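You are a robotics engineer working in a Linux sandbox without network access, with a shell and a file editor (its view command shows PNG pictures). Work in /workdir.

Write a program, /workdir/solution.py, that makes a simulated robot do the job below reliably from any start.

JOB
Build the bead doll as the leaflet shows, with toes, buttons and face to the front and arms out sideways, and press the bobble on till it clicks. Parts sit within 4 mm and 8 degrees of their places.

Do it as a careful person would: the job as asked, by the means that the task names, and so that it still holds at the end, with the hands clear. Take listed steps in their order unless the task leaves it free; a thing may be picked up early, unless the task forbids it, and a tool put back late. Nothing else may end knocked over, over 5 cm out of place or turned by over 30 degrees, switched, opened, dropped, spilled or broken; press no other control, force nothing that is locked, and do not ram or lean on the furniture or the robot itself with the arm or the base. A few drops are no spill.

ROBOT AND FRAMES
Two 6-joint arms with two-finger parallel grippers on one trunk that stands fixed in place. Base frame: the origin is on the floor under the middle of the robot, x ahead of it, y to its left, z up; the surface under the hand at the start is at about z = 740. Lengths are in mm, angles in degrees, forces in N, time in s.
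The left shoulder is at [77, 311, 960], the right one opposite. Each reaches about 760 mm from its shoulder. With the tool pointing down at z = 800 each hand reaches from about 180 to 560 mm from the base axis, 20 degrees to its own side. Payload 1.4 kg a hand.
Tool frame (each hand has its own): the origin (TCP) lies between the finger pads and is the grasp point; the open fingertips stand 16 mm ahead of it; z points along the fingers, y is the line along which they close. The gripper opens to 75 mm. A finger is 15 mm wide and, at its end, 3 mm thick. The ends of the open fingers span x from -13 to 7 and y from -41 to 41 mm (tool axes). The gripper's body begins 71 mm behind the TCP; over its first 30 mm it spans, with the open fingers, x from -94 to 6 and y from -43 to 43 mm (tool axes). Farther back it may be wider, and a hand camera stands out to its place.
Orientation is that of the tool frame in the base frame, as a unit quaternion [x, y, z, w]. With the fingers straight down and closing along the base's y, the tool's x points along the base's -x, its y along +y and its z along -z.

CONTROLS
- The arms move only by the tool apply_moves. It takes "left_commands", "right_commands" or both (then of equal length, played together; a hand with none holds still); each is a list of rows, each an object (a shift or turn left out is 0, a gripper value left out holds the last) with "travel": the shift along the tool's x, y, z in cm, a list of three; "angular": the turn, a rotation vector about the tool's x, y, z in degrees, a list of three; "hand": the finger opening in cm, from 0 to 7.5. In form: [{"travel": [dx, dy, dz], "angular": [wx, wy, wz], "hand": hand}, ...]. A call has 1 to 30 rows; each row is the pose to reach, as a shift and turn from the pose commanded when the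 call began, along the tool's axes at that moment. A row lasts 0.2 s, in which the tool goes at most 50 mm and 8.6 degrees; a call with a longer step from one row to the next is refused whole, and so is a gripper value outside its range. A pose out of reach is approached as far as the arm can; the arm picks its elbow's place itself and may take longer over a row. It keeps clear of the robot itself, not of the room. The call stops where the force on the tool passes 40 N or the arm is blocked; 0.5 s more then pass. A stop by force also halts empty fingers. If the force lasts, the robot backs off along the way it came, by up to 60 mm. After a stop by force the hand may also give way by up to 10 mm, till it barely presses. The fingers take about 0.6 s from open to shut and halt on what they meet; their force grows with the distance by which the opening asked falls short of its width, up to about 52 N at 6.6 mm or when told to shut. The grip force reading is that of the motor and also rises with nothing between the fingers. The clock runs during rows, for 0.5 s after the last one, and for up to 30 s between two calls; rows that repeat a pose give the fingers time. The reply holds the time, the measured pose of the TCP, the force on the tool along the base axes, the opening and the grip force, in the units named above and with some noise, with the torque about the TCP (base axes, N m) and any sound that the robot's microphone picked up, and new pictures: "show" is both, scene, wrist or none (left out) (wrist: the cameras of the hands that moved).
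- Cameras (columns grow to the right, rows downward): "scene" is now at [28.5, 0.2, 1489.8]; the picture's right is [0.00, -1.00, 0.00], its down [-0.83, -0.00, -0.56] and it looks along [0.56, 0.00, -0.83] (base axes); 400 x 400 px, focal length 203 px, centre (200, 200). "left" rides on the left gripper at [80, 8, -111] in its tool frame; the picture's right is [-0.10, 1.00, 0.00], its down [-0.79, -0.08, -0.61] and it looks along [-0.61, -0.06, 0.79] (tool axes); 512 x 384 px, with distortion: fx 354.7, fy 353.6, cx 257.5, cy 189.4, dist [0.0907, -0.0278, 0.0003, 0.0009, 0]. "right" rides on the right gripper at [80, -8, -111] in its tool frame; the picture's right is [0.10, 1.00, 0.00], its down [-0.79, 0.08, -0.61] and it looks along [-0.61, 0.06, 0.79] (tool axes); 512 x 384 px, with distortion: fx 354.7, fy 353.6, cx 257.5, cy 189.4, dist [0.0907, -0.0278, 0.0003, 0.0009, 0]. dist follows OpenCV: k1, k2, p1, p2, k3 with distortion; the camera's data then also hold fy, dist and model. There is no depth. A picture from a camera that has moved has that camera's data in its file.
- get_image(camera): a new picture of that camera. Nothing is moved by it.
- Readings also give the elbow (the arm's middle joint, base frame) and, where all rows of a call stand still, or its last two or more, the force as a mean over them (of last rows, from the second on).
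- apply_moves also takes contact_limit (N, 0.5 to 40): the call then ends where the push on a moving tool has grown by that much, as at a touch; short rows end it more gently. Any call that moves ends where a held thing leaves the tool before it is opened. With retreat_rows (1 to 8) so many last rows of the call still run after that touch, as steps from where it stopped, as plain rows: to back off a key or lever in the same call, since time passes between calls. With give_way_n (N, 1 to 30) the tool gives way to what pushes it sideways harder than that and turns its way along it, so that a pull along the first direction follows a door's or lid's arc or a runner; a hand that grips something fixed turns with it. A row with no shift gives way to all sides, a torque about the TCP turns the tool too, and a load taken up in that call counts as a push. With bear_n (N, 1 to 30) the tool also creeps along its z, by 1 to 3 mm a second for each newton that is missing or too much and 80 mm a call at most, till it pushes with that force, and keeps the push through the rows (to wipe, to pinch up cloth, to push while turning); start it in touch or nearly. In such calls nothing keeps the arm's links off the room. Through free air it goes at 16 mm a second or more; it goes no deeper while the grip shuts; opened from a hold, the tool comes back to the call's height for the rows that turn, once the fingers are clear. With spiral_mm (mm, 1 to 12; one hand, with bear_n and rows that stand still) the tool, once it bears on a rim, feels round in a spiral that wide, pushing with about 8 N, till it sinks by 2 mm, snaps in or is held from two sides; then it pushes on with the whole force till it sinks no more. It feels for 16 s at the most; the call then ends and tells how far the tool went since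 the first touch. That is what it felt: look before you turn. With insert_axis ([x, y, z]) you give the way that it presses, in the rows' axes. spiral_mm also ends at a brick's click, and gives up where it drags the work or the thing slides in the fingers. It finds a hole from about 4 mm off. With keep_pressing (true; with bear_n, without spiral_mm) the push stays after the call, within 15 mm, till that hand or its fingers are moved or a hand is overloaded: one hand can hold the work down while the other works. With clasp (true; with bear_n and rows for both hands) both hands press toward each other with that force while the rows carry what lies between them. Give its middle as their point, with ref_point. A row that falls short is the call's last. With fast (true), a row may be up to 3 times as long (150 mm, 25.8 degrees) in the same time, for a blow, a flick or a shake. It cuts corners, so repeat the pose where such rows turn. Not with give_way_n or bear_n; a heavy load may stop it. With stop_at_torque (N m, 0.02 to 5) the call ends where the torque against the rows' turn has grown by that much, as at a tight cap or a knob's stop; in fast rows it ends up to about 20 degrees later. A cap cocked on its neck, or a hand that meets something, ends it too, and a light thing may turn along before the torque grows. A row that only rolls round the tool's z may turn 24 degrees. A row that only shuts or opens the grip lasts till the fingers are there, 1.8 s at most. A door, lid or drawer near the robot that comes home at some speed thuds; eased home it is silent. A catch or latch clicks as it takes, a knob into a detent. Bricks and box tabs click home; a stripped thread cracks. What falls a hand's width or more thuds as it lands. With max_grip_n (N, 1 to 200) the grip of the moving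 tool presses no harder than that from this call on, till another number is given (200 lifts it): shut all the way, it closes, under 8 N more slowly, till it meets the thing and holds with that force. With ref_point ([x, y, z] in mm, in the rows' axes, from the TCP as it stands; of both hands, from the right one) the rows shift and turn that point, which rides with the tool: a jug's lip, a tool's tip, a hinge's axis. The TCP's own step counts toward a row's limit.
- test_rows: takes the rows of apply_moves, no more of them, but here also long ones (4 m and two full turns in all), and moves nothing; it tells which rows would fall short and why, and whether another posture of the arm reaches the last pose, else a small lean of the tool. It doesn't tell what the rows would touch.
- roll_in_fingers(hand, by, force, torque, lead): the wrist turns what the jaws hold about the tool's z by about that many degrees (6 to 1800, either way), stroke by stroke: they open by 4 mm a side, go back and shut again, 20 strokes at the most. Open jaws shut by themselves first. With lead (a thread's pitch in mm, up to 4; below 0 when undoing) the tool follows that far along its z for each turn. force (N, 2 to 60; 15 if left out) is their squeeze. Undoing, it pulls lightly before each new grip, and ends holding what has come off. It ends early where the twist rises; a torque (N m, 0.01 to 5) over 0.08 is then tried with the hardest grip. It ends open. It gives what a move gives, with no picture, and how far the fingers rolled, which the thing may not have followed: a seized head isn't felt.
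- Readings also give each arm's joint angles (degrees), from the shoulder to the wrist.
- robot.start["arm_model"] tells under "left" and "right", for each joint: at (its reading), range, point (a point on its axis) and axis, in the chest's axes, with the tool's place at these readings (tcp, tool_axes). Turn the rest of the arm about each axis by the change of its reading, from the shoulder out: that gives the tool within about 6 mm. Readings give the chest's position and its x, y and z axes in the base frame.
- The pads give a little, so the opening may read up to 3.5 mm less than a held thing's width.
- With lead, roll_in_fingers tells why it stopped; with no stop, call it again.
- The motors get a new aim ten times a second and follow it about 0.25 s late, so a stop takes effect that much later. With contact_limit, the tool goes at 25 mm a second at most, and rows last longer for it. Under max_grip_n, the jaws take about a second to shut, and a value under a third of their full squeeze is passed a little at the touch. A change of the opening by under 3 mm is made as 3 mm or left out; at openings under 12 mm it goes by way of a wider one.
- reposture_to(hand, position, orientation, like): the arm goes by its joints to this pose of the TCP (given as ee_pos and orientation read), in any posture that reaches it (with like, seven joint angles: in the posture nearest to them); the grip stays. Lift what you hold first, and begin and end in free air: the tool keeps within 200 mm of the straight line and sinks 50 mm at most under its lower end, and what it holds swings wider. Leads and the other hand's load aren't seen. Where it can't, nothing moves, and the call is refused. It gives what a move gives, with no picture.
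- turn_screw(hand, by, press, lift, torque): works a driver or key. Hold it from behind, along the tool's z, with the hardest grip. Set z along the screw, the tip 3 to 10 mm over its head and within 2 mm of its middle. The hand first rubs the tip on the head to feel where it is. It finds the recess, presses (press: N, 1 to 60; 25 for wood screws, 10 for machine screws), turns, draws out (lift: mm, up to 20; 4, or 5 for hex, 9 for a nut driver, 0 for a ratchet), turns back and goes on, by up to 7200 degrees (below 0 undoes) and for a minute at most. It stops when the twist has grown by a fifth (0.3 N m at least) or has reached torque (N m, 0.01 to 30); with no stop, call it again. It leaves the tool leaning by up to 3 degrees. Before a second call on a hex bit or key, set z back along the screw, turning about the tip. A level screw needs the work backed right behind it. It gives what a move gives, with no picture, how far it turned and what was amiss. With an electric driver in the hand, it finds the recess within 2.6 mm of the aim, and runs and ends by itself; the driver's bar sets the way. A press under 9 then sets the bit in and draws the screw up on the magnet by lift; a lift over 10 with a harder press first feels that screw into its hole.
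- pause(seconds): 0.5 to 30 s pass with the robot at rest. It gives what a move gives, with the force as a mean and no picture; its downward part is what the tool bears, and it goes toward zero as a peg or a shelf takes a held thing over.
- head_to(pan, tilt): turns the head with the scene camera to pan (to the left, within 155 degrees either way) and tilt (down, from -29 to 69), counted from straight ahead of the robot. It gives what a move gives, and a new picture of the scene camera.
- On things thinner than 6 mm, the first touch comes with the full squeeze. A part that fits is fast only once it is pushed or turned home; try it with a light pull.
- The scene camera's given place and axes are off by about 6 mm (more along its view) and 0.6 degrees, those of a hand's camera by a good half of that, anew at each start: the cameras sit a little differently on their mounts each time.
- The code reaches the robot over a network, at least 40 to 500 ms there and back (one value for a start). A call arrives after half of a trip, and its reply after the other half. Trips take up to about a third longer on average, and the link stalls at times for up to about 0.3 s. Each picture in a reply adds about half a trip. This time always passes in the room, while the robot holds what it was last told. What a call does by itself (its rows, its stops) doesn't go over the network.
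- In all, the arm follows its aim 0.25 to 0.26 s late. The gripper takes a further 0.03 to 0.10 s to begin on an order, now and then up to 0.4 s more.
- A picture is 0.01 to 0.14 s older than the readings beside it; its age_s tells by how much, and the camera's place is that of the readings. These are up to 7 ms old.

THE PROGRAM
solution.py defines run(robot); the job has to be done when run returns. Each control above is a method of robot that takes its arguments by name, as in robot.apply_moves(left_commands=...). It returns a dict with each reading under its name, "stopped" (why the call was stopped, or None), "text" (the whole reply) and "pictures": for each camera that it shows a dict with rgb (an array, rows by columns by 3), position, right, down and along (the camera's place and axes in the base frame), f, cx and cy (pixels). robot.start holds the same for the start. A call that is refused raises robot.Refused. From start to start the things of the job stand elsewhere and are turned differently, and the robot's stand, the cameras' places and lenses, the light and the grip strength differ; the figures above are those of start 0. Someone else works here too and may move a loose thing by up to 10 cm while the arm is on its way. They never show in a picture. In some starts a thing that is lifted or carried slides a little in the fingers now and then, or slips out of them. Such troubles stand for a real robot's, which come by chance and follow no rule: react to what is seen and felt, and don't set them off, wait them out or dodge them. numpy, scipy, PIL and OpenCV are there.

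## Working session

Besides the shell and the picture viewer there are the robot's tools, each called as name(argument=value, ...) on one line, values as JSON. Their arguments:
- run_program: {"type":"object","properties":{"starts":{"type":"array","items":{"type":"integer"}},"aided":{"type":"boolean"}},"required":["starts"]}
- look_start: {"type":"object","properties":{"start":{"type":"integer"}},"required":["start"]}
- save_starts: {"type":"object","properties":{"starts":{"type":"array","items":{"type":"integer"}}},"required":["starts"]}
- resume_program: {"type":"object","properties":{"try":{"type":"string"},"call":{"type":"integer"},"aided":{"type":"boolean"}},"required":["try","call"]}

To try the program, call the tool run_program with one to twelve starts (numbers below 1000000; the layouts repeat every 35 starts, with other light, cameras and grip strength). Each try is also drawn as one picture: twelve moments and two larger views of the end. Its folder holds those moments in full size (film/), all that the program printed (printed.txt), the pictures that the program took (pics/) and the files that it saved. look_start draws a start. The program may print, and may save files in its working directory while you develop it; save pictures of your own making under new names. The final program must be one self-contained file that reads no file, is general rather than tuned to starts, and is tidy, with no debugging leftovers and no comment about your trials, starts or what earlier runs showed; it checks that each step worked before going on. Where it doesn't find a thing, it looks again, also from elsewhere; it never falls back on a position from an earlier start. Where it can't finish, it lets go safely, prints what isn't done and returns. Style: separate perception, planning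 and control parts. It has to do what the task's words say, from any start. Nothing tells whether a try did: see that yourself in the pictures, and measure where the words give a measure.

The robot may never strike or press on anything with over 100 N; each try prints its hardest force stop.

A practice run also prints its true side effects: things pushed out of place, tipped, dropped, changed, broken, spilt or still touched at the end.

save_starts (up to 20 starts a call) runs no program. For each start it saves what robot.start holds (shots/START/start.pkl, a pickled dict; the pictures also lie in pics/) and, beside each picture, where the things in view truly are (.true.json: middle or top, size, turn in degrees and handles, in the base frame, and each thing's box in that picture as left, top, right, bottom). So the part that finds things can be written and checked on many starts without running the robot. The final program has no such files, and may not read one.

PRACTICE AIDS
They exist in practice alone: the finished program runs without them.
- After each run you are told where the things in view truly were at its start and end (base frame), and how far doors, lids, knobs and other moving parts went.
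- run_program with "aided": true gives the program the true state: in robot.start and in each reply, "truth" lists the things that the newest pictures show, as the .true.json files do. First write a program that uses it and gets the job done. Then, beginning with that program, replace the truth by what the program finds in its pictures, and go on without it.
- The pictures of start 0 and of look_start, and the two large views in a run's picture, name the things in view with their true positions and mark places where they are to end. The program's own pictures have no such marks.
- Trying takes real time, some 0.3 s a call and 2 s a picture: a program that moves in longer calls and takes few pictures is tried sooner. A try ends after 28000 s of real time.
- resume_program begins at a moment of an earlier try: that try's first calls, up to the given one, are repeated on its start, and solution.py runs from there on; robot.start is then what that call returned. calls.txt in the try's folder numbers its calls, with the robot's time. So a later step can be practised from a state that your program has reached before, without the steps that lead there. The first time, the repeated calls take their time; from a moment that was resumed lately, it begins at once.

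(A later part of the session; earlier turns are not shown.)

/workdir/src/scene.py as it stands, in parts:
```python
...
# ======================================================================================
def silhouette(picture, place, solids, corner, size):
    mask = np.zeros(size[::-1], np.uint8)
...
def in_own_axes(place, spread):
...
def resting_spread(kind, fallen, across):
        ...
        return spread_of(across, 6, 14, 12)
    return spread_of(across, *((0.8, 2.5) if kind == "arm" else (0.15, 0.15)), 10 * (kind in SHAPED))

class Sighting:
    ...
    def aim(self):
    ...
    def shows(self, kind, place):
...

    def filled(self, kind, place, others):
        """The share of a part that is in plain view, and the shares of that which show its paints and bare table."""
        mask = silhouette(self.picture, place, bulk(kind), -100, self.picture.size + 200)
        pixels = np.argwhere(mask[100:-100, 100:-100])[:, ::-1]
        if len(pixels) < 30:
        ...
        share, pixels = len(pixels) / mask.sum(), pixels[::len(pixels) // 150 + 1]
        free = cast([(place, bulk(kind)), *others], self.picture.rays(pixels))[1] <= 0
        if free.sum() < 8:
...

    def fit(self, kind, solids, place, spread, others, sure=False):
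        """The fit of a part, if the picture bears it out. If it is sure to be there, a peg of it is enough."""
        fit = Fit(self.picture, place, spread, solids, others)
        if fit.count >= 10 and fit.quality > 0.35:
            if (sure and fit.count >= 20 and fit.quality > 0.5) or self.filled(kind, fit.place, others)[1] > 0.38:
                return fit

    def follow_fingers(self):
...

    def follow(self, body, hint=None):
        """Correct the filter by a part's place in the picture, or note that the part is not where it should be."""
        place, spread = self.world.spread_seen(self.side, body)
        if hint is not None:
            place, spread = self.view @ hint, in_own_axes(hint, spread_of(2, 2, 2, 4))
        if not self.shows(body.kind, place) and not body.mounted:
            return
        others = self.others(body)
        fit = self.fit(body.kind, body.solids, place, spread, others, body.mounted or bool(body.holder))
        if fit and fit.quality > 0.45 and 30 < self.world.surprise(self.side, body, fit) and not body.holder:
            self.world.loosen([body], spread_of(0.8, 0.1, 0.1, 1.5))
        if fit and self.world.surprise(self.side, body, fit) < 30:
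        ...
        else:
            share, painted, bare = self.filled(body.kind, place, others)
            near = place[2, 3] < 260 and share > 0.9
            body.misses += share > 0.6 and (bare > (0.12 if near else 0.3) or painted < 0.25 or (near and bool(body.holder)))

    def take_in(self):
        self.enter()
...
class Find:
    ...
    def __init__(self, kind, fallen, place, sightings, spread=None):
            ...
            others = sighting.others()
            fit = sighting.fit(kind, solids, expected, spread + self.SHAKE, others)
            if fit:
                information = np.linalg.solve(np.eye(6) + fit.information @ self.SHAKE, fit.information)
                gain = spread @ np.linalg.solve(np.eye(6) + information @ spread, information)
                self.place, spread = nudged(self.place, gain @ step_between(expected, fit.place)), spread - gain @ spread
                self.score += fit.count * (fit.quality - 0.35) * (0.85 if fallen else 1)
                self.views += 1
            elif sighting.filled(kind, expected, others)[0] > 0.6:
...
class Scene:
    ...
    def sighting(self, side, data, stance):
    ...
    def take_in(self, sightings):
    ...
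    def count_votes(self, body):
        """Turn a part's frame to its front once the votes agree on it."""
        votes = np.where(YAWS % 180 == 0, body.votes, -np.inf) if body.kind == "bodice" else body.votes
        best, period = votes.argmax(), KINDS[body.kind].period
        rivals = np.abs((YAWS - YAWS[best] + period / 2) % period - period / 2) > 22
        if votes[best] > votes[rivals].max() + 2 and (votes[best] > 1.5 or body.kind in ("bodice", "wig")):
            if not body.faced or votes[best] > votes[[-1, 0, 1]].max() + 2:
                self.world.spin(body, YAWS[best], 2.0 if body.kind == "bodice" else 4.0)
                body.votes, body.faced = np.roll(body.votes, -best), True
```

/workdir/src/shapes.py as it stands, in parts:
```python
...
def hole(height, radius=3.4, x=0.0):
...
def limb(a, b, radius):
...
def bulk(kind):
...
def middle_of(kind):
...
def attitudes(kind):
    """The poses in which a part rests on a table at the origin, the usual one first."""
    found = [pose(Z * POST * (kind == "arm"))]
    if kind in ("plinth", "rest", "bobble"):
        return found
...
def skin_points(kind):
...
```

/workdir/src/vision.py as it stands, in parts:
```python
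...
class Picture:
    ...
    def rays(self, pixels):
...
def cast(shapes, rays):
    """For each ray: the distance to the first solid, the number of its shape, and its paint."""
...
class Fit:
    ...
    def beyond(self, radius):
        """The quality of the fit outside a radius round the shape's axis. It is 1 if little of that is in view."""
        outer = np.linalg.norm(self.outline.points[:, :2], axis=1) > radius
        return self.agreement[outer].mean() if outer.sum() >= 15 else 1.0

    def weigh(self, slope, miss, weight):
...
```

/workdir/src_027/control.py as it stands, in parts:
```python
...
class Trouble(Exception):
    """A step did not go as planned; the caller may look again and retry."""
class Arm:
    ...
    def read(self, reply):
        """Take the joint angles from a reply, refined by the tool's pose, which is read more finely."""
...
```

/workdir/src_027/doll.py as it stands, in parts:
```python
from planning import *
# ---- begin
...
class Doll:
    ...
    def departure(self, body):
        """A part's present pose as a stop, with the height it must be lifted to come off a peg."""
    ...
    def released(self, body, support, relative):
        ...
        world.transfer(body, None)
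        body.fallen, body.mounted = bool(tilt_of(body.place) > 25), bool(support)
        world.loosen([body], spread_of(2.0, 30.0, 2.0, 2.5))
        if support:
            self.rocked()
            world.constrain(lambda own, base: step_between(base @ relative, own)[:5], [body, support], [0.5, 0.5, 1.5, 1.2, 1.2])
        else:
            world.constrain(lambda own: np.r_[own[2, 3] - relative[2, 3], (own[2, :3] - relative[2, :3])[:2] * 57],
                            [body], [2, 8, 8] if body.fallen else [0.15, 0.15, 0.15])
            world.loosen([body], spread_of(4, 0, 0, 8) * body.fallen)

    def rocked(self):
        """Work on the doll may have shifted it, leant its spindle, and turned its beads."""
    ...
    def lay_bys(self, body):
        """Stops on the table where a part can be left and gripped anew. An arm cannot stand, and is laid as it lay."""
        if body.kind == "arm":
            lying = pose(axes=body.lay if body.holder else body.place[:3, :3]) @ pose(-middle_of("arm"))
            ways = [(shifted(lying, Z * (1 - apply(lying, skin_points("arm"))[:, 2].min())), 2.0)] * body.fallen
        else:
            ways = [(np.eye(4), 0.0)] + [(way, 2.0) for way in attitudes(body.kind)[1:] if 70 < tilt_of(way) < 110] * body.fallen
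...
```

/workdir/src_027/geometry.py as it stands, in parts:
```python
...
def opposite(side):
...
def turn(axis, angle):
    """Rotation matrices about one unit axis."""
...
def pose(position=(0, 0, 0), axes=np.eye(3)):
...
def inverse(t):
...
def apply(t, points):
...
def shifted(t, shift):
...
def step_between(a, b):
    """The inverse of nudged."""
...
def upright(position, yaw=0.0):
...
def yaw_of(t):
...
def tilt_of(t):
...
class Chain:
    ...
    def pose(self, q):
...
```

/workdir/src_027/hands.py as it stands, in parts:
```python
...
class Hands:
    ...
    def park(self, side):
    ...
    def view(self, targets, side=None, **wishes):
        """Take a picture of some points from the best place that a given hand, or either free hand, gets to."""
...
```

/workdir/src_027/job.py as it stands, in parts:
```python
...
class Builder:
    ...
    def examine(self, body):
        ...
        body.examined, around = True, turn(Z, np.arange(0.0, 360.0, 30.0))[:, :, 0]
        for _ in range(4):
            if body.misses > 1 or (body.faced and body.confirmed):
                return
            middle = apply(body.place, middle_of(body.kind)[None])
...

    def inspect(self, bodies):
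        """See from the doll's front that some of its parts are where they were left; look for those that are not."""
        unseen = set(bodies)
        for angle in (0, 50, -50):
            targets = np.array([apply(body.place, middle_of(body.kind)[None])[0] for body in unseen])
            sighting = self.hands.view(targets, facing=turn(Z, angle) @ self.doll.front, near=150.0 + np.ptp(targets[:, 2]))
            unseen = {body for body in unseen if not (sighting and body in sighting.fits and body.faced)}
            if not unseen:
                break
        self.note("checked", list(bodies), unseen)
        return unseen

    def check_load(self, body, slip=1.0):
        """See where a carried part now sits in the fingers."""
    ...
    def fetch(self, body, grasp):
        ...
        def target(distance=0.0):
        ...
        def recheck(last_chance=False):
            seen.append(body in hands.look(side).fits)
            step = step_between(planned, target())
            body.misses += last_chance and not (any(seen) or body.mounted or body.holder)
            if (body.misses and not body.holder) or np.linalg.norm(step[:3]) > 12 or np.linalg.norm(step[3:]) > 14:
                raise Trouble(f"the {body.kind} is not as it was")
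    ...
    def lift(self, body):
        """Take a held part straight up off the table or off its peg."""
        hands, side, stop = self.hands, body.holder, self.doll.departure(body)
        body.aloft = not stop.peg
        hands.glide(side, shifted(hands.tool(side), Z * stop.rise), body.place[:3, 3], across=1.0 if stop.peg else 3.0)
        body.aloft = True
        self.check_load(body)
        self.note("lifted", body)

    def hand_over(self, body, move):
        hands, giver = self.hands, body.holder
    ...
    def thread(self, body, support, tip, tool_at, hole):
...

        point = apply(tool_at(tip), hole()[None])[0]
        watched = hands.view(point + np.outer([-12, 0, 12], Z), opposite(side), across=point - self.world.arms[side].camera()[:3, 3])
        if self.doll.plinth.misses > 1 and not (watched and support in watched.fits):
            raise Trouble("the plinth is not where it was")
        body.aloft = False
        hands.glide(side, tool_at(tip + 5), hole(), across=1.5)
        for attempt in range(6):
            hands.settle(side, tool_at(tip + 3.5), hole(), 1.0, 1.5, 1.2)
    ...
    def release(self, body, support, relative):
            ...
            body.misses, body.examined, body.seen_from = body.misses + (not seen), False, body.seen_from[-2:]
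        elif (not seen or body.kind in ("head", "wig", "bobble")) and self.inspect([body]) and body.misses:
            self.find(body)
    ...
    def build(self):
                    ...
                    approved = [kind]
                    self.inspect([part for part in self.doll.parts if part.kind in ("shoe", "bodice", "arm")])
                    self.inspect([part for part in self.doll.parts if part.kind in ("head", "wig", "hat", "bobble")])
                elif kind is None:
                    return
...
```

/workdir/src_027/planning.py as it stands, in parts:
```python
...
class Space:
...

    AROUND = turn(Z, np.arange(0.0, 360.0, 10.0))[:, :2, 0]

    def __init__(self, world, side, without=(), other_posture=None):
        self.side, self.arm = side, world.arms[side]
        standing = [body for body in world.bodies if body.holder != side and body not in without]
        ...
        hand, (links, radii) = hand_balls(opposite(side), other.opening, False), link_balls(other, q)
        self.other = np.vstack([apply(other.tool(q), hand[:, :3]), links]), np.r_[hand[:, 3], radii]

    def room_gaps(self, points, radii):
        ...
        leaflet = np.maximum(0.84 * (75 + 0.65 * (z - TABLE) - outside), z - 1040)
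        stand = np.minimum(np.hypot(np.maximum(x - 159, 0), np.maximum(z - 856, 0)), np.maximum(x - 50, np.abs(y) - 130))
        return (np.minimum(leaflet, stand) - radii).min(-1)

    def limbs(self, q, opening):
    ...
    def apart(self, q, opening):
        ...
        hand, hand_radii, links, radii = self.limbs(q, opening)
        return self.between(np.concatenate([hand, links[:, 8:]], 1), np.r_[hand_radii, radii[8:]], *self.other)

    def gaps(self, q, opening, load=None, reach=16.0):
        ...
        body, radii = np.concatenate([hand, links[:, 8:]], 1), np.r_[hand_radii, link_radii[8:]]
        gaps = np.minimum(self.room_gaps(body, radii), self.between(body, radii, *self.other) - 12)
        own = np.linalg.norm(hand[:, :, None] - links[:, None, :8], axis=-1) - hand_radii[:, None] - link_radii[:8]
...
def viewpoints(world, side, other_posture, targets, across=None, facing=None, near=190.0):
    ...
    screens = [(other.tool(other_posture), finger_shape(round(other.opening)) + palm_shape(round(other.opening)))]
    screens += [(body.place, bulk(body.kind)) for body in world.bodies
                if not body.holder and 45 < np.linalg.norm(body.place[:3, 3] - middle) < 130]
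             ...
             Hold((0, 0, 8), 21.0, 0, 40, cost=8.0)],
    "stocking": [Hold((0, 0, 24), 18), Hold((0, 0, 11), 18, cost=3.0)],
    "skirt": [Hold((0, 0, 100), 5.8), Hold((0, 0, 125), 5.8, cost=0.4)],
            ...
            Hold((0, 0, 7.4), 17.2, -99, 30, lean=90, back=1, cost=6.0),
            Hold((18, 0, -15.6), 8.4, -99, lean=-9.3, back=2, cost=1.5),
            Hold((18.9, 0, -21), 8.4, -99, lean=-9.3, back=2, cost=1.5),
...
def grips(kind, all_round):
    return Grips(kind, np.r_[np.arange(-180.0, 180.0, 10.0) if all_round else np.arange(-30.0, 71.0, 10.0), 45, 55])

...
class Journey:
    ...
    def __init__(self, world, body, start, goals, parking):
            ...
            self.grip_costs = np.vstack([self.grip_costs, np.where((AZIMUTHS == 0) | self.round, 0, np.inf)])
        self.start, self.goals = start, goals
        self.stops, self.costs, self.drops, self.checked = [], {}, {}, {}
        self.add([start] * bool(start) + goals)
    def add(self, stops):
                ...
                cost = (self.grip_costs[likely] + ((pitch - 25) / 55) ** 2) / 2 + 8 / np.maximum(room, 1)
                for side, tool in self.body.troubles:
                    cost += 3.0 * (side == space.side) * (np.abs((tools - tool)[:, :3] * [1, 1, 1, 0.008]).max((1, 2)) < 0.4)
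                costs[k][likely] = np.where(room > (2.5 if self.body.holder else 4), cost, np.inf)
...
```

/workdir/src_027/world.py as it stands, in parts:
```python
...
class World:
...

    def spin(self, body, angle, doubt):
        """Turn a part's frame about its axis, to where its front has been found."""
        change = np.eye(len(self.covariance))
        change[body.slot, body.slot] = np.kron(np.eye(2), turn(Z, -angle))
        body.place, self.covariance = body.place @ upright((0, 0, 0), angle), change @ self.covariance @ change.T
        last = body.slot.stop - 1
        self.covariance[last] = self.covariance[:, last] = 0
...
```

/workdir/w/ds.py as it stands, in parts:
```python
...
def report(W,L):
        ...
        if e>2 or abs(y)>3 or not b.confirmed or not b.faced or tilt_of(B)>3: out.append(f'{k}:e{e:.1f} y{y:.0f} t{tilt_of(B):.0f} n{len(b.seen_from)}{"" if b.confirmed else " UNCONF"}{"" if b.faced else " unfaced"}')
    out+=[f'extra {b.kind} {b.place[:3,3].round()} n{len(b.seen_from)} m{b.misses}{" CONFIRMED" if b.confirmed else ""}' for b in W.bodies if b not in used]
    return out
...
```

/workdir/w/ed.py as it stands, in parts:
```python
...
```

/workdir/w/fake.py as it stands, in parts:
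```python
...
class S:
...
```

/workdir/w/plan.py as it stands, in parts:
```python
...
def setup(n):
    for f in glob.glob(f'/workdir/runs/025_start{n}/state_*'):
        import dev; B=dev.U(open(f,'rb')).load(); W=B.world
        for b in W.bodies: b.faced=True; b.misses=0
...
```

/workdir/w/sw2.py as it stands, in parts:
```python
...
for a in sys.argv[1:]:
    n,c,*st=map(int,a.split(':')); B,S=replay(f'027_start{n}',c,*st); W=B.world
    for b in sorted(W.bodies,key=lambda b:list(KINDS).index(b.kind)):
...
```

View /workdir/w/a.png

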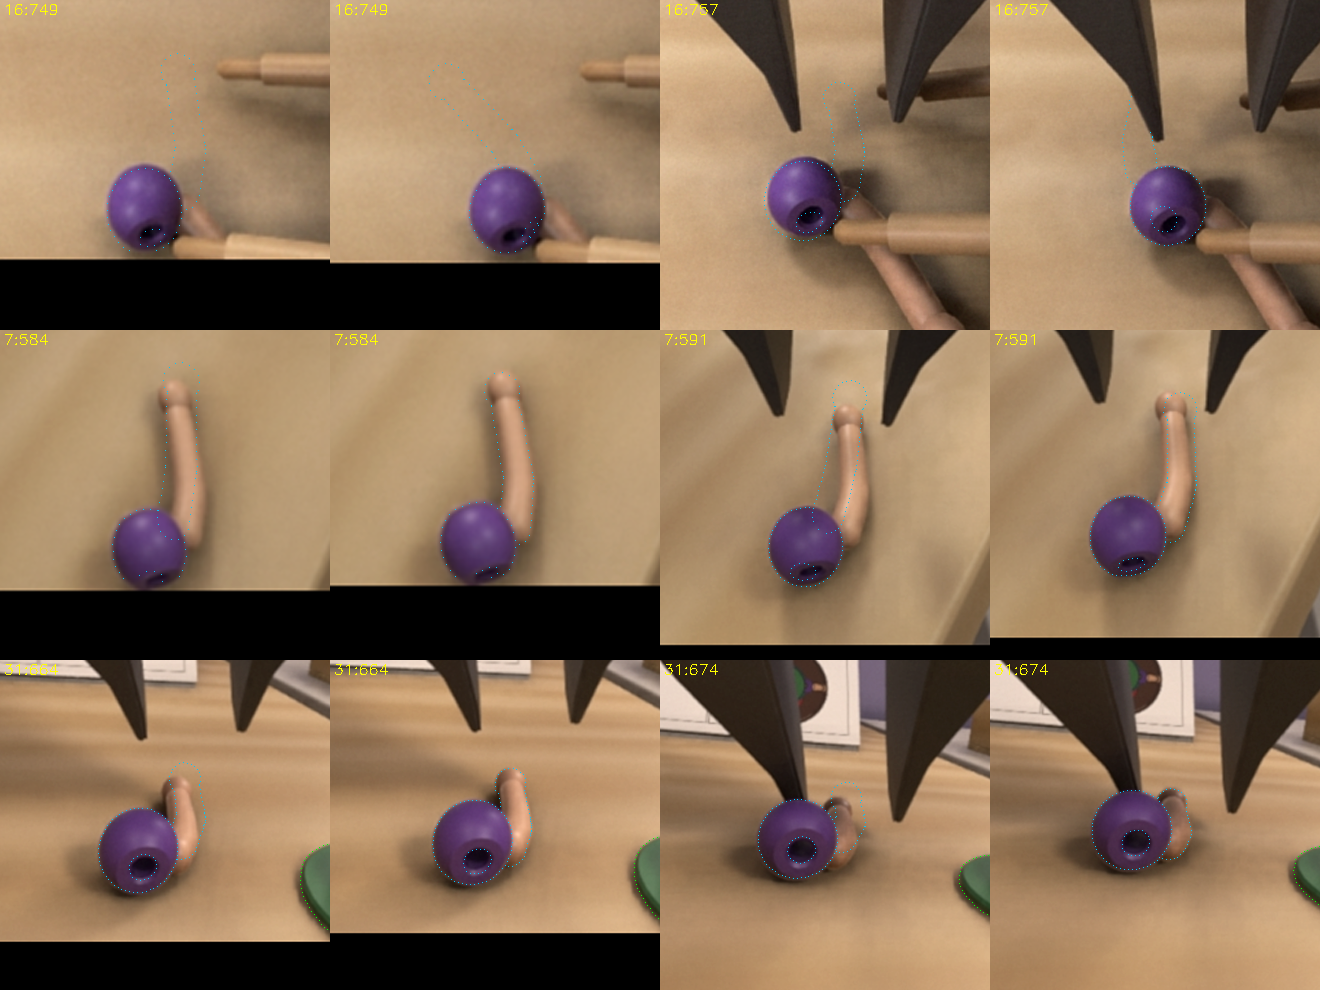

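```bash
cd /workdir/w; cat > e2.py <<'EOF'
from ed import sub
sub('vision','''        """The quality of the fit outside a radius round the shape's axis. It is 1 if little of that is in view."""
        outer = np.linalg.norm(self.outline.points[:, :2], axis=1) > radius
        return self.agreement[outer].mean() if outer.sum() >= 15 else 1.0
''','''        """By how many points the agreement outside a radius round the shape's axis is better than middling."""
        if not self.count:
            return 0.0
        return (self.agreement[np.linalg.norm(self.outline.points[:, :2], axis=1) > radius] - 0.42).sum()
''')
sub('shapes','''    found = [pose(Z * POST * (kind == "arm"))]
''','''    found = [pose(Z * POST, turn(Y, 2.0)) if kind == "arm" else pose()]
''')
sub('scene','''*((0.8, 2.5) if kind == "arm" else (0.15, 0.15))''','''*((0.8, 1.5) if kind == "arm" else (0.15, 0.15))''')
sub('scene','''    def filled(self, kind, place, others):
        """The share of a part that is in plain view, and the shares of that which show its paints and bare table."""
        mask = silhouette(self.picture, place, bulk(kind), -100, self.picture.size + 200)
''','''    def filled(self, kind, place, others, solids=None):
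        """The share of a part that is in plain view, and the shares of that which show its paints and bare table."""
        solids = solids or bulk(kind)
        mask = silhouette(self.picture, place, solids, -100, self.picture.size + 200)
''')
sub('scene','''cast([(place, bulk(kind)), *others], self.picture.rays(pixels))''','''cast([(place, solids), *others], self.picture.rays(pixels))''')
sub('scene','''    def follow(self, body, hint=None):
        """Correct the filter by a part's place in the picture, or note that the part is not where it should be."""
        place, spread = self.world.spread_seen(self.side, body)
        if hint is not None:
            place, spread = self.view @ hint, in_own_axes(hint, spread_of(2, 2, 2, 4))
        if not self.shows(body.kind, place) and not body.mounted:
            return
        others = self.others(body)
        fit = self.fit(body.kind, body.solids, place, spread, others, body.mounted or bool(body.holder))
        if fit and fit.quality > 0.45 and 30 < self.world.surprise(self.side, body, fit) and not body.holder:
''','''    def swivel(self, body, others, merit):
        """A part may have turned about its round core. Take the turn at which the rest of it fits, if one does."""
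        core, (place, spread) = pose(bulk(body.kind)[0].centre), self.world.spread_seen(self.side, body)
        lying, angles = body.kind == "arm" and body.fallen and not body.holder, np.linspace(-48, 48, 9)
        if lying:
            ways = np.array([body.place, *attitudes("arm")[1:3]])[:, None, :3, :3]
            turns = (body.place[:3, :3].T @ turn(Z, np.arange(0.0, 360.0, 10.0)) @ ways).reshape(-1, 3, 3)
        else:
            turns = np.vstack([turn(axis, angles) for axis in [Z, body.place[1, :3]][:1 + bool(body.holder)]])
        doubt, best = spread_of(0.4, 0.3, 4.0 if lying else 0.8, 5.0), (max(merit, 0) + 4, None)
        for change in core @ pose(axes=turns) @ inverse(core):
            carry, about = own_step(change), own_step(inverse(core))
            fit = Fit(self.picture, place @ change, carry @ spread @ carry.T + about @ doubt @ about.T,
                      body.solids, others)
            if fit.quality > 0.5 and fit.beyond(CORES[body.kind]) > best[0]:
                best = (fit.beyond(CORES[body.kind]), change)
        if best[1] is not None:
            self.world.reframe(body, best[1])
            self.world.loosen([body], doubt, self.world.pose_of(body) @ core)
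        return best[1] is not None

    def follow(self, body, hint=None):
        """Correct the filter by a part's place in the picture, or note that the part is not where it should be."""
        place, spread = self.world.spread_seen(self.side, body)
        if hint is not None:
            place, spread = self.view @ hint, in_own_axes(hint, spread_of(2, 2, 2, 4))
        if not self.shows(body.kind, place) and not body.mounted:
            return
        others = self.others(body)
        fit = Fit(self.picture, place, spread, body.solids, others)
        if body.kind in CORES and hint is None and place[2, 3] < 300 and fit.beyond(CORES[body.kind]) < -1.5:
            if self.swivel(body, others, fit.beyond(CORES[body.kind])):
                place, spread = self.world.spread_seen(self.side, body)
                fit = Fit(self.picture, place, spread, body.solids, others)
        fit = self.bears_out(body.kind, fit, others, body.mounted or body.holder or body.confirmed) and fit
        if fit and fit.quality > 0.45 and 30 < self.world.surprise(self.side, body, fit) and not body.holder:
''')
sub('scene','''    def fit(self, kind, solids, place, spread, others, sure=False):
        """The fit of a part, if the picture bears it out. If it is sure to be there, a peg of it is enough."""
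        fit = Fit(self.picture, place, spread, solids, others)
        if fit.count >= 10 and fit.quality > 0.35:
            if (sure and fit.count >= 20 and fit.quality > 0.5) or self.filled(kind, fit.place, others)[1] > 0.38:
                return fit
''','''    def bears_out(self, kind, fit, others, sure=False):
        """Whether the picture bears out the fit of a part. If that is sure to be there, a peg of it is enough."""
        if sure and fit.count >= 20 and fit.quality > 0.5:
            return True
        return fit.count >= 10 and fit.quality > 0.35 and self.filled(kind, fit.place, others)[1] > 0.38
''')
sub('scene','''            share, painted, bare = self.filled(body.kind, place, others)
            near = place[2, 3] < 260 and share > 0.9
            body.misses += share > 0.6 and (bare > (0.12 if near else 0.3) or painted < 0.25 or (near and bool(body.holder)))
''','''            plainest = bulk(body.kind)[:1 if body.kind == "arm" and not body.holder else None]
            share, painted, bare = self.filled(body.kind, place, others, plainest)
            near = place[2, 3] < 260 and share > 0.9
            gone = bare > (0.12 if near else 0.3) or painted < 0.25 or (near and bool(body.holder))
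            body.misses += share > 0.6 and gone
''')
sub('scene','''            fit = sighting.fit(kind, solids, expected, spread + self.SHAKE, others)
            if fit:
''','''            fit = Fit(sighting.picture, expected, spread + self.SHAKE, solids, others)
            if sighting.bears_out(kind, fit, others):
''')
sub('scene','''                self.score += fit.count * (fit.quality - 0.35) * (0.85 if fallen else 1)
''','''                merit = fit.count * (fit.quality - 0.35) + (kind == "arm") * fit.beyond(CORES["arm"]) / 3
                self.score += merit * (0.85 if fallen else 1)
''')
sub('scene','''        votes = np.where(YAWS % 180 == 0, body.votes, -np.inf) if body.kind == "bodice" else body.votes
        best, period = votes.argmax(), KINDS[body.kind].period
        rivals = np.abs((YAWS - YAWS[best] + period / 2) % period - period / 2) > 22
        if votes[best] > votes[rivals].max() + 2 and (votes[best] > 1.5 or body.kind in ("bodice", "wig")):
''','''        by_shape = body.kind == "bodice" and not body.faced and body.votes.max() < 2.5
        votes = np.where((YAWS % 180 == 0) | (not by_shape), body.votes, -np.inf)
        best, period = votes.argmax(), KINDS[body.kind].period
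        rivals = np.abs((YAWS - YAWS[best] + period / 2) % period - period / 2) > 22
        if votes[best] > votes[rivals].max() + 2 and (votes[best] > 1.5 or by_shape or body.kind == "wig"):
''')
sub('scene','''2.0 if body.kind == "bodice" else 4.0)''','''2.0 if by_shape else 4.0)''')
sub('world','''    def spin(self, body, angle, doubt):
        """Turn a part's frame about its axis, to where its front has been found."""
        change = np.eye(len(self.covariance))
        change[body.slot, body.slot] = np.kron(np.eye(2), turn(Z, -angle))
        body.place, self.covariance = body.place @ upright((0, 0, 0), angle), change @ self.covariance @ change.T
''','''    def reframe(self, body, relative):
        """Move a part by a pose in its own frame, and keep what is known of its errors."""
        change = np.eye(len(self.covariance))
        change[body.slot, body.slot] = own_step(relative)
        body.place, self.covariance = body.place @ relative, change @ self.covariance @ change.T

    def spin(self, body, angle, doubt):
        """Turn a part's frame about its axis, to where its front has been found."""
        self.reframe(body, upright((0, 0, 0), angle))
''')
EOF
python e2.py; cat > sw3.py <<'EOF'
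from armdbg import *
from zoom import zoom
ims=[]
for a in sys.argv[1:]:
    n,c,*st=map(int,a.split(':')); B,S=replay(f'027_start{n}',c,*st); W=B.world
    old={b:b.place.copy() for b in W.bodies}; t0=time.time(); B.scene.take_in([S]); print(a,f't{time.time()-t0:.1f}',end=' ')
    for b in W.bodies:
        if b.kind in CORES and S.shows(b.kind,S.view@b.place):
            print(f"| {b.kind} y{yaw_of(old[b]):.0f}>{yaw_of(b.place):.0f} t{tilt_of(old[b]):.0f}>{tilt_of(b.place):.0f}",f"{S.fits[b].quality:.2f} {S.fits[b].beyond(CORES[b.kind]):.0f}" if b in S.fits else 'X',f'm{b.misses}',end=' ')
            if b.kind=='arm':
                z=zoom(S,apply(b.place,middle_of('arm')[None])[0],45,260)
                if z is not None: cv2.putText(z,a,(3,14),0,.5,(255,255,0)); ims.append(z[...,::-1])
    print()
while len(ims)%5: ims.append(ims[0]*0)
cv2.imwrite('a.png',np.vstack([np.hstack(ims[i:i+5]) for i in range(0,len(ims),5)]))
EOF
export OMP_NUM_THREADS=1 OPENBLAS_NUM_THREADS=1; python sw3.py 3:747 16:570 25:709 25:712 25:720 28:1118 16:749 16:757 7:584 7:591 31:664 31:674
```

```text
3:747 t0.6 | arm y106>104 t1>1 0.71 11 m0 | bodice y-98>-98 t1>1 0.72 5 m0 | shoe y-100>-100 t1>1 0.52 0 m0 | shoe y-99>-99 t1>1 0.74 0 m0 | arm y83>83 t2>2 X m0 
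16:570 t0.4 | arm y128>128 t1>1 0.76 13 m0 | arm y-52>-52 t1>1 X m0 
25:709 t0.2 | arm y-62>-63 t1>1 X m0 | arm y75>64 t1>1 0.84 9 m0 
25:712 t0.3 | arm y-62>-62 t1>1 X m0 | arm y75>69 t1>1 0.81 27 m0 
25:720 t0.3 | arm y75>75 t1>1 X m0 
28:1118 t0.7 | shoe y-39>-40 t1>1 0.76 11 m0 | bodice y-36>-35 t0>1 0.89 11 m0 | arm y142>142 t4>4 0.74 12 m0 | shoe y-38>-38 t1>1 0.74 10 m0 | arm y-38>-15 t3>3 0.71 8 m0 
16:749 t1.6 | arm y139>139 t84>84 0.41 -19 m0 | shoe y-53>-53 t1>1 X m0 | shoe y-53>-53 t1>1 X m0 | arm y-55>-55 t0>0 X m0 
16:757 t1.9 | arm y139>139 t84>84 0.41 -24 m0 
7:584 t1.5 | arm y-64>-120 t82>95 0.66 4 m0 | shoe y-54>-54 t2>2 X m0 | shoe y-53>-53 t2>2 X m0 
7:591 t1.7 | arm y-64>-121 t82>96 0.70 8 m0 
31:664 t1.8 | arm y-55>-77 t91>95 0.74 13 m0 
31:674 t2.1 | arm y-55>-76 t91>94 0.71 8 m0 
```

View /workdir/w/a.png

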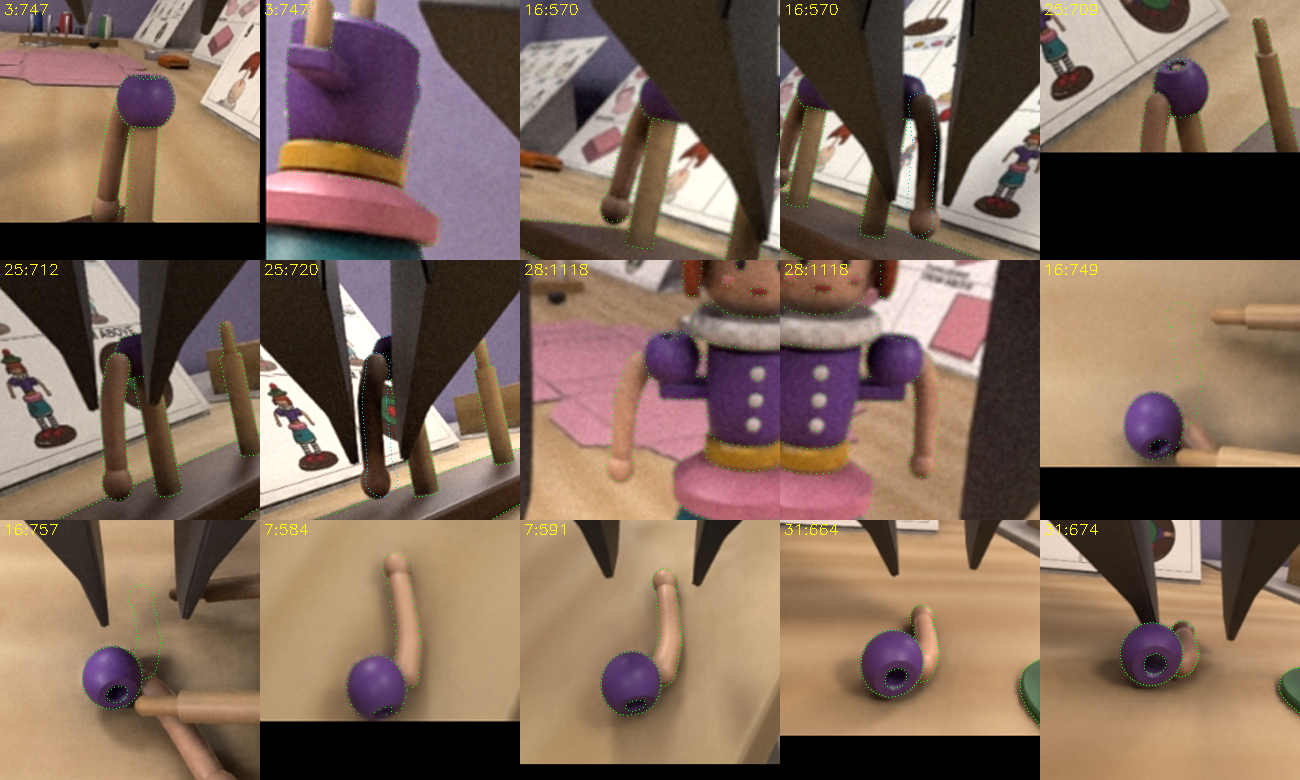

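```bash
cd /workdir/w; cat > e3.py <<'EOF'
from ed import sub
sub('scene','''    def bears_out(self, kind, fit, others, sure=False):
        """Whether the picture bears out the fit of a part. If that is sure to be there, a peg of it is enough."""
        if sure and fit.count >= 20 and fit.quality > 0.5:
''','''    def lacks_limb(self, kind, fit, others):
        """Whether a near picture shows bare table where the fit of an arm has its limb."""
        return (kind == "arm" and fit.place[2, 3] < NEAR and fit.beyond(CORES[kind]) < -8
                and self.filled(kind, fit.place, others, bulk(kind)[1:])[2] > 0.6)

    def bears_out(self, kind, fit, others, sure=False):
        """Whether the picture bears out the fit of a part. If that is sure to be there, a peg of it is enough."""
        if self.lacks_limb(kind, fit, others):
            return False
        if sure and fit.count >= 20 and fit.quality > 0.5:
''')
sub('scene','''def silhouette(picture''','''NEAR = 300.0


def silhouette(picture''')
s=open('/workdir/src/scene.py').read()
a=s.index('        fit = Fit(self.picture, place, spread, body.solids, others)\n        if body.kind in CORES'); b=s.index('    def take_in(self):')
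s=s[:a]+'''        fit = Fit(self.picture, place, spread, body.solids, others)
        if body.kind in CORES and hint is None and place[2, 3] < NEAR and fit.beyond(CORES[body.kind]) < -1.5:
            if self.swivel(body, others):
                fit = Fit(self.picture, *self.world.spread_seen(self.side, body), body.solids, others)
        seen = self.bears_out(body.kind, fit, others, body.mounted or body.holder or body.confirmed)
        if seen and fit.quality > 0.45 and self.world.surprise(self.side, body, fit) > 30 and not body.holder:
            self.world.loosen([body], spread_of(0.8, 0.1, 0.1, 1.5))
        if seen and self.world.surprise(self.side, body, fit) < 30:
            self.world.absorb(self.side, body, fit)
            self.aim()
            self.fits[body], body.misses = fit, 0
            body.seen_from.append(self.camera[:3, 3])
        else:
            body.misses += self.lacks_limb(body.kind, fit, others) or self.lacks(body, place, others)

    def lacks(self, body, place, others):
        """Whether a part that could not be fitted would have been in plain view. Of a loose arm, its ball counts."""
        solids = bulk(body.kind)[:1 if body.kind == "arm" and not body.holder else None]
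        share, painted, bare = self.filled(body.kind, place, others, solids)
        close = place[2, 3] < 260 and share > 0.9
        return share > 0.6 and (bare > (0.12 if close else 0.3) or painted < 0.25 or (close and bool(body.holder)))

'''+s[b:]
open('/workdir/src/scene.py','w').write(s)
sub('scene','def swivel(self, body, others, merit):','def swivel(self, body, others):')
sub('scene','(max(merit, 0) + 4, None)','(3.0, None)')

# planning
sub('planning','''        stand = np.minimum(np.hypot(np.maximum(x - 159, 0), np.maximum(z - 856, 0)), np.maximum(x - 50, np.abs(y) - 130))
        return (np.minimum(leaflet, stand) - radii).min(-1)
''','''        stand = np.hypot(np.maximum(x - 159, 0), np.maximum(z - 856, 0))
        stand = np.minimum(stand, np.maximum(x - 50, np.abs(y) - 130)) - radii
        return np.minimum(leaflet - radii, np.maximum(stand - 10, stand / 5)).min(-1)
''')
sub('planning','''    AROUND = turn(Z, np.arange(0.0, 360.0, 10.0))[:, :2, 0]
''','''    AROUND = turn(Z, np.arange(0.0, 360.0, 10.0))[:, :2, 0]
    # The links of one arm keep this much farther from the other arm than their balls tell.
    BERTH = np.r_[np.full(15, 24.0), 12, 12, 12]
''')
sub('planning','''np.r_[hand[:, 3], radii]
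''','''np.r_[hand[:, 3], radii + self.BERTH]
''')
sub('planning','''        return self.between(np.concatenate([hand, links[:, 8:]], 1), np.r_[hand_radii, radii[8:]], *self.other)
''','''        radii = np.r_[hand_radii, (radii + self.BERTH)[8:]]
        return self.between(np.concatenate([hand, links[:, 8:]], 1), radii, *self.other)
''')
sub('planning','''self.between(body, radii, *self.other) - 12)''','''self.apart(q, opening) - 12)''')
sub('planning','''    screens += [(body.place''','''    screens += [(pose(), [STAND])]
    screens += [(body.place''')
sub('planning','''            Hold((18, 0, -15.6), 8.4,''','''            Hold((3, 0, 7.4), 25.5, 0, 40, cost=4.0),
            Hold((18, 0, -15.6), 8.4,''')
sub('planning','''                for side, tool in self.body.troubles:
''','''                cost += self.skews[likely] * (4.0 if stop is self.start else 2.0) * bool(stop.peg)
                for side, tool in self.body.troubles:
''')
sub('planning','''        self.start, self.goals = start, goals
''','''        # An arm that is held askew by its limb binds on a peg.
        self.skews = (self.tools[..., 0, 1] / 0.55) ** 4 * (self.widths[:, None] < 9) * (body.kind == "arm")
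        self.start, self.goals = start, goals
''')
# doll
sub('doll','''            self.rocked()
            world.constrain(''','''            self.rocked()
            relative = relative @ pose(axes=turn(Y, 3.5 * (body.kind == "arm")))
            world.constrain(''')
sub('doll','''[0.5, 0.5, 1.5, 1.2, 1.2])''','''[0.5, 0.5, 1.5, 1.0, 1.2])''')
sub('doll','''            ways = [(shifted(lying, Z * (1 - apply(lying, skin_points("arm"))[:, 2].min())), 2.0)] * body.fallen
''','''            ways = [(shifted(lying, Z * (1 - apply(lying, skin_points("arm"))[:, 2].min())), 3.0)] * body.fallen
            ways += [(shifted(way, Z), 2.0) for way in attitudes("arm")[1:3]]
''')
sub('doll','''An arm cannot stand, and is laid as it lay.''','''An arm cannot stand, and is laid down.''')
# job
sub('job','''        for _ in range(4):
            if body.misses > 1 or (body.faced and body.confirmed):
''','''        for views in range(4):
            if body.misses > 1 or (body.faced and body.confirmed and (views or not body.fallen)):
''')
sub('job','''    def inspect(self, bodies):
        """See from the doll's front that some of its parts are where they were left; look for those that are not."""
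        unseen = set(bodies)
        for angle in (0, 50, -50):
            targets = np.array([apply(body.place, middle_of(body.kind)[None])[0] for body in unseen])
            sighting = self.hands.view(targets, facing=turn(Z, angle) @ self.doll.front, near=150.0 + np.ptp(targets[:, 2]))
''','''    def inspect(self, bodies):
        """Look at some of the doll's parts from its front, or at an arm from its side. Return those not seen."""
        unseen, facing = set(bodies), self.doll.front
        if [body.kind for body in bodies] == ["arm"]:
            facing = facing + 2 * bodies[0].place[:3, 0]
            self.world.loosen(bodies, spread_of(0, 0, 0, 2.5))
        for angle in (0, 50, -50) if bodies else ():
            targets = np.array([apply(body.place, middle_of(body.kind)[None])[0] for body in unseen])
            sighting = self.hands.view(targets, facing=turn(Z, angle) @ facing, near=150.0 + np.ptp(targets[:, 2]))
''')
sub('job','''body.kind in ("head", "wig", "bobble")) and self.inspect''','''body.kind in ("arm", "head", "wig", "bobble")) and self.inspect''')
sub('job','''                    self.inspect([part for part in self.doll.parts if part.kind in ("shoe", "bodice", "arm")])
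                    self.inspect([part for part in self.doll.parts if part.kind in ("head", "wig", "hat", "bobble")])
''','''                    self.review()
''')
sub('job','''    def check_load(self''','''    def review(self):
        """Look the whole doll over."""
        for kinds in (("shoe", "bodice"), ("head", "wig", "hat", "bobble")):
            self.inspect([part for part in self.doll.parts if part.kind in kinds])
        for arm in self.world.of_kind("arm"):
            self.inspect([arm])

    def check_load(self''')
sub('job','''            step = step_between(planned, target())
            body.misses += last_chance and not (any(seen) or body.mounted or body.holder)
''','''            if last_chance and not (any(seen) or body.mounted or body.holder or body.misses):
                hands.view(apply(body.place, middle_of(body.kind)[None]), opposite(side))
                hands.park(opposite(side))
            step = step_between(planned, target())
''')
sub('job','''        point = apply(tool_at(tip), hole()[None])[0]
        watched = hands.view(point + np.outer([-12, 0, 12], Z), opposite(side), across=point - self.world.arms[side].camera()[:3, 3])
        if self.doll.plinth.misses > 1 and not (watched and support in watched.fits):
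            raise Trouble("the plinth is not where it was")
        body.aloft = False
        hands.glide(side, tool_at(tip + 5), hole(), across=1.5)
''','''        hands.glide(side, tool_at(tip + 8), hole(), stride=15.0, across=1.5)
        point = apply(tool_at(tip), hole()[None])[0]
        sight = point - self.world.arms[side].camera()[:3, 3]
        watched = hands.view(point + np.outer([-12, 0, 12], Z), opposite(side), across=sight)
        if self.doll.plinth.misses > 1 and not (watched and support in watched.fits):
            raise Trouble("the plinth is not where it was")
        body.aloft = False
''')
EOF
python e3.py; export OMP_NUM_THREADS=1 OPENBLAS_NUM_THREADS=1; python sw3.py 3:747 25:712 28:1118 16:749 16:757 7:584 31:664
```

```text
3:747 t0.7 | arm y106>104 t1>1 0.71 11 m0 | bodice y-98>-98 t1>1 0.72 5 m0 | shoe y-100>-100 t1>1 0.52 0 m0 | shoe y-99>-99 t1>1 0.74 0 m0 | arm y83>83 t2>2 X m0 
25:712 t0.3 | arm y-62>-62 t1>1 X m0 | arm y75>69 t1>1 0.81 27 m0 
28:1118 t0.7 | shoe y-39>-40 t1>1 0.76 11 m0 | bodice y-36>-35 t0>1 0.89 11 m0 | arm y142>142 t4>4 0.74 12 m0 | shoe y-38>-38 t1>1 0.74 10 m0 | arm y-38>-15 t3>3 0.71 8 m0 
16:749 t1.5 | arm y139>139 t84>84 X m1 | shoe y-53>-53 t1>1 X m0 | shoe y-53>-53 t1>1 X m0 | arm y-55>-55 t0>0 X m0 
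16:757 t1.9 | arm y139>139 t84>84 X m1 
7:584 t1.4 | arm y-64>-120 t82>95 0.66 4 m0 | shoe y-54>-54 t2>2 X m0 | shoe y-53>-53 t2>2 X m0 
31:664 t1.8 | arm y-55>-77 t91>95 0.74 13 m0 
```

```bash
cd /workdir/w; cat > e4.py <<'EOF'
from ed import sub
sub('job','''        hands, side, stop = self.hands, body.holder, self.doll.departure(body)
        body.aloft = not stop.peg
        hands.glide(side, shifted(hands.tool(side), Z * stop.rise), body.place[:3, 3], across=1.0 if stop.peg else 3.0)
        body.aloft = True
''','''        hands, side, stop = self.hands, body.holder, self.doll.departure(body)
        body.aloft, above = not stop.peg, shifted(hands.tool(side), Z * stop.rise)
        if stop.peg and stop.peg[0].kind == "rest":
            self.ease_off(body, stop.peg[0])
        hands.glide(side, above, body.place[:3, 3], across=1.0 if stop.peg else 3.0)
        body.aloft = True
''')
sub('job','''    def hand_over(self, body, move):''','''    def ease_off(self, body, rest):
        """Raise an arm a little on its post. If it binds there and takes the light rest along, put both back."""
        hands, side, tool = self.hands, body.holder, self.hands.tool(body.holder)
        relative = inverse(rest.place) @ self.world.pose_of(body)
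        hands.glide(side, shifted(tool, 8 * Z), body.place[:3, 3], stride=5.0)
        self.world.loosen([rest], spread_of(1.5, 2.0, 3.0, 2.0))
        hands.look(side)
        raised = (rest.place @ relative)[2, 3] - TABLE - relative[2, 3]
        self.note("eased", rest, raised)
        self.doll.landed(rest, pose(TABLE * Z))
        if raised > 3.5 or rest.misses:
            hands.glide(side, tool, body.place[:3, 3], stride=5.0)
            self.world.loosen([rest], spread_of(2.0, 0, 0, 3.0))
            self.release(body, rest, upright(relative[:3, 3], yaw_of(relative)))
            raise Trouble("the arm binds on its post")

    def hand_over(self, body, move):''')
sub('doll','''        body.fallen, body.mounted = bool(tilt_of(body.place) > 25), bool(support)
''','''        body.fallen, body.mounted = bool(tilt_of(body.place) > 25), bool(support and support.mounted)
''')
sub('doll','''            world.constrain(lambda own: np.r_[own[2, 3] - relative[2, 3], (own[2, :3] - relative[2, :3])[:2] * 57],
                            [body], [2, 8, 8] if body.fallen else [0.15, 0.15, 0.15])
            world.loosen([body], spread_of(4, 0, 0, 8) * body.fallen)
''','''            self.landed(body, relative)
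            world.loosen([body], spread_of(4, 0, 0, 8) * body.fallen)

    def landed(self, body, like):
        """A part rests on the table, as high and as tilted as this pose."""
        self.world.constrain(lambda own: np.r_[own[2, 3] - like[2, 3], (own[2, :3] - like[2, :3])[:2] * 57],
                             [body], [2, 8, 8] if body.fallen else [0.15, 0.15, 0.15])
''')
sub('planning','''Hold((0, 0, 11), 18, cost=3.0)],''','''Hold((0, 0, 11), 18, cost=3.0), Hold((0, 0, 33), 18, cost=3.0)],''')
sub('planning',''', 45, 55])''',''', 45, 55, 57.5])''')
sub('plan.py','''    for f in glob.glob(f'/workdir/runs/025_start{n}/state_*'):
''','''    for f in sorted((f for f in glob.glob('/workdir/runs/0[2-9]*_start*/state_3[0-9]_shoe.pkl') if int(f.split('_start')[1].split('/')[0])%35==n),reverse=True):
''')
EOF
python e4.py; export OMP_NUM_THREADS=1 OPENBLAS_NUM_THREADS=1; ls ../runs/*/state_*_shoe.pkl | tr '\n' ' '; (python fake.py 14 16 23 > f1.txt 2>&1 & python fake.py 25 33 31 > f2.txt 2>&1; wait); cat f1.txt f2.txt
```

```text
../runs/014_start2/state_32_shoe.pkl ../runs/015_start2/state_226_shoe.pkl ../runs/016_start2/state_338_shoe.pkl ../runs/017_start2/state_338_shoe.pkl ../runs/018_start2/state_578_shoe.pkl ../runs/019_start10/state_34_shoe.pkl ../runs/019_start12/state_34_shoe.pkl ../runs/019_start2/state_34_shoe.pkl ../runs/025_start1/state_34_shoe.pkl ../runs/025_start20/state_34_shoe.pkl ../runs/025_start31/state_34_shoe.pkl ../runs/025_start33/state_34_shoe.pkl ../runs/025_start7/state_34_shoe.pkl ../runs/025_start9/state_34_shoe.pkl ../runs/026_start1/state_34_shoe.pkl ../runs/026_start20/state_34_shoe.pkl ../runs/026_start8/state_34_shoe.pkl ../runs/027_start14/state_34_shoe.pkl ../runs/027_start16/state_34_shoe.pkl ../runs/027_start23/state_34_shoe.pkl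 ../runs/027_start25/state_34_shoe.pkl ../runs/027_start28/state_34_shoe.pkl ../runs/027_start3/state_34_shoe.pkl ../runs/027_start31/state_34_shoe.pkl ../runs/027_start33/state_34_shoe.pkl ../runs/027_start7/state_34_shoe.pkl ../runs/027_start9/state_34_shoe.pkl 14 t91 looks 234 skir:Ll bodi:L* arm:R=Ll(8) arm:Ll arm:R wig:L* []
16 t73 looks 224 skir:Ll bodi:R* arm:L=Rl(8) arm:Rl arm:L []
23 t73 looks 224 shoe:L* skir:Ll arm:L=Rl(21) arm:Rl arm:R []
25 t81 looks 226 shoe:L* skir:Ll bodi:R* arm:Ll arm:Rl []
33 t78 looks 222 skir:Ll arm:L* arm:Ll=R(7) arm:R arm:L []
31 t102 looks 240 skir:Ll arm:Rl=L(15) arm:L=Rl(20) arm:Rl=L(14) arm:L=Rl(8) arm:Rl arm:L wig:L* []
```

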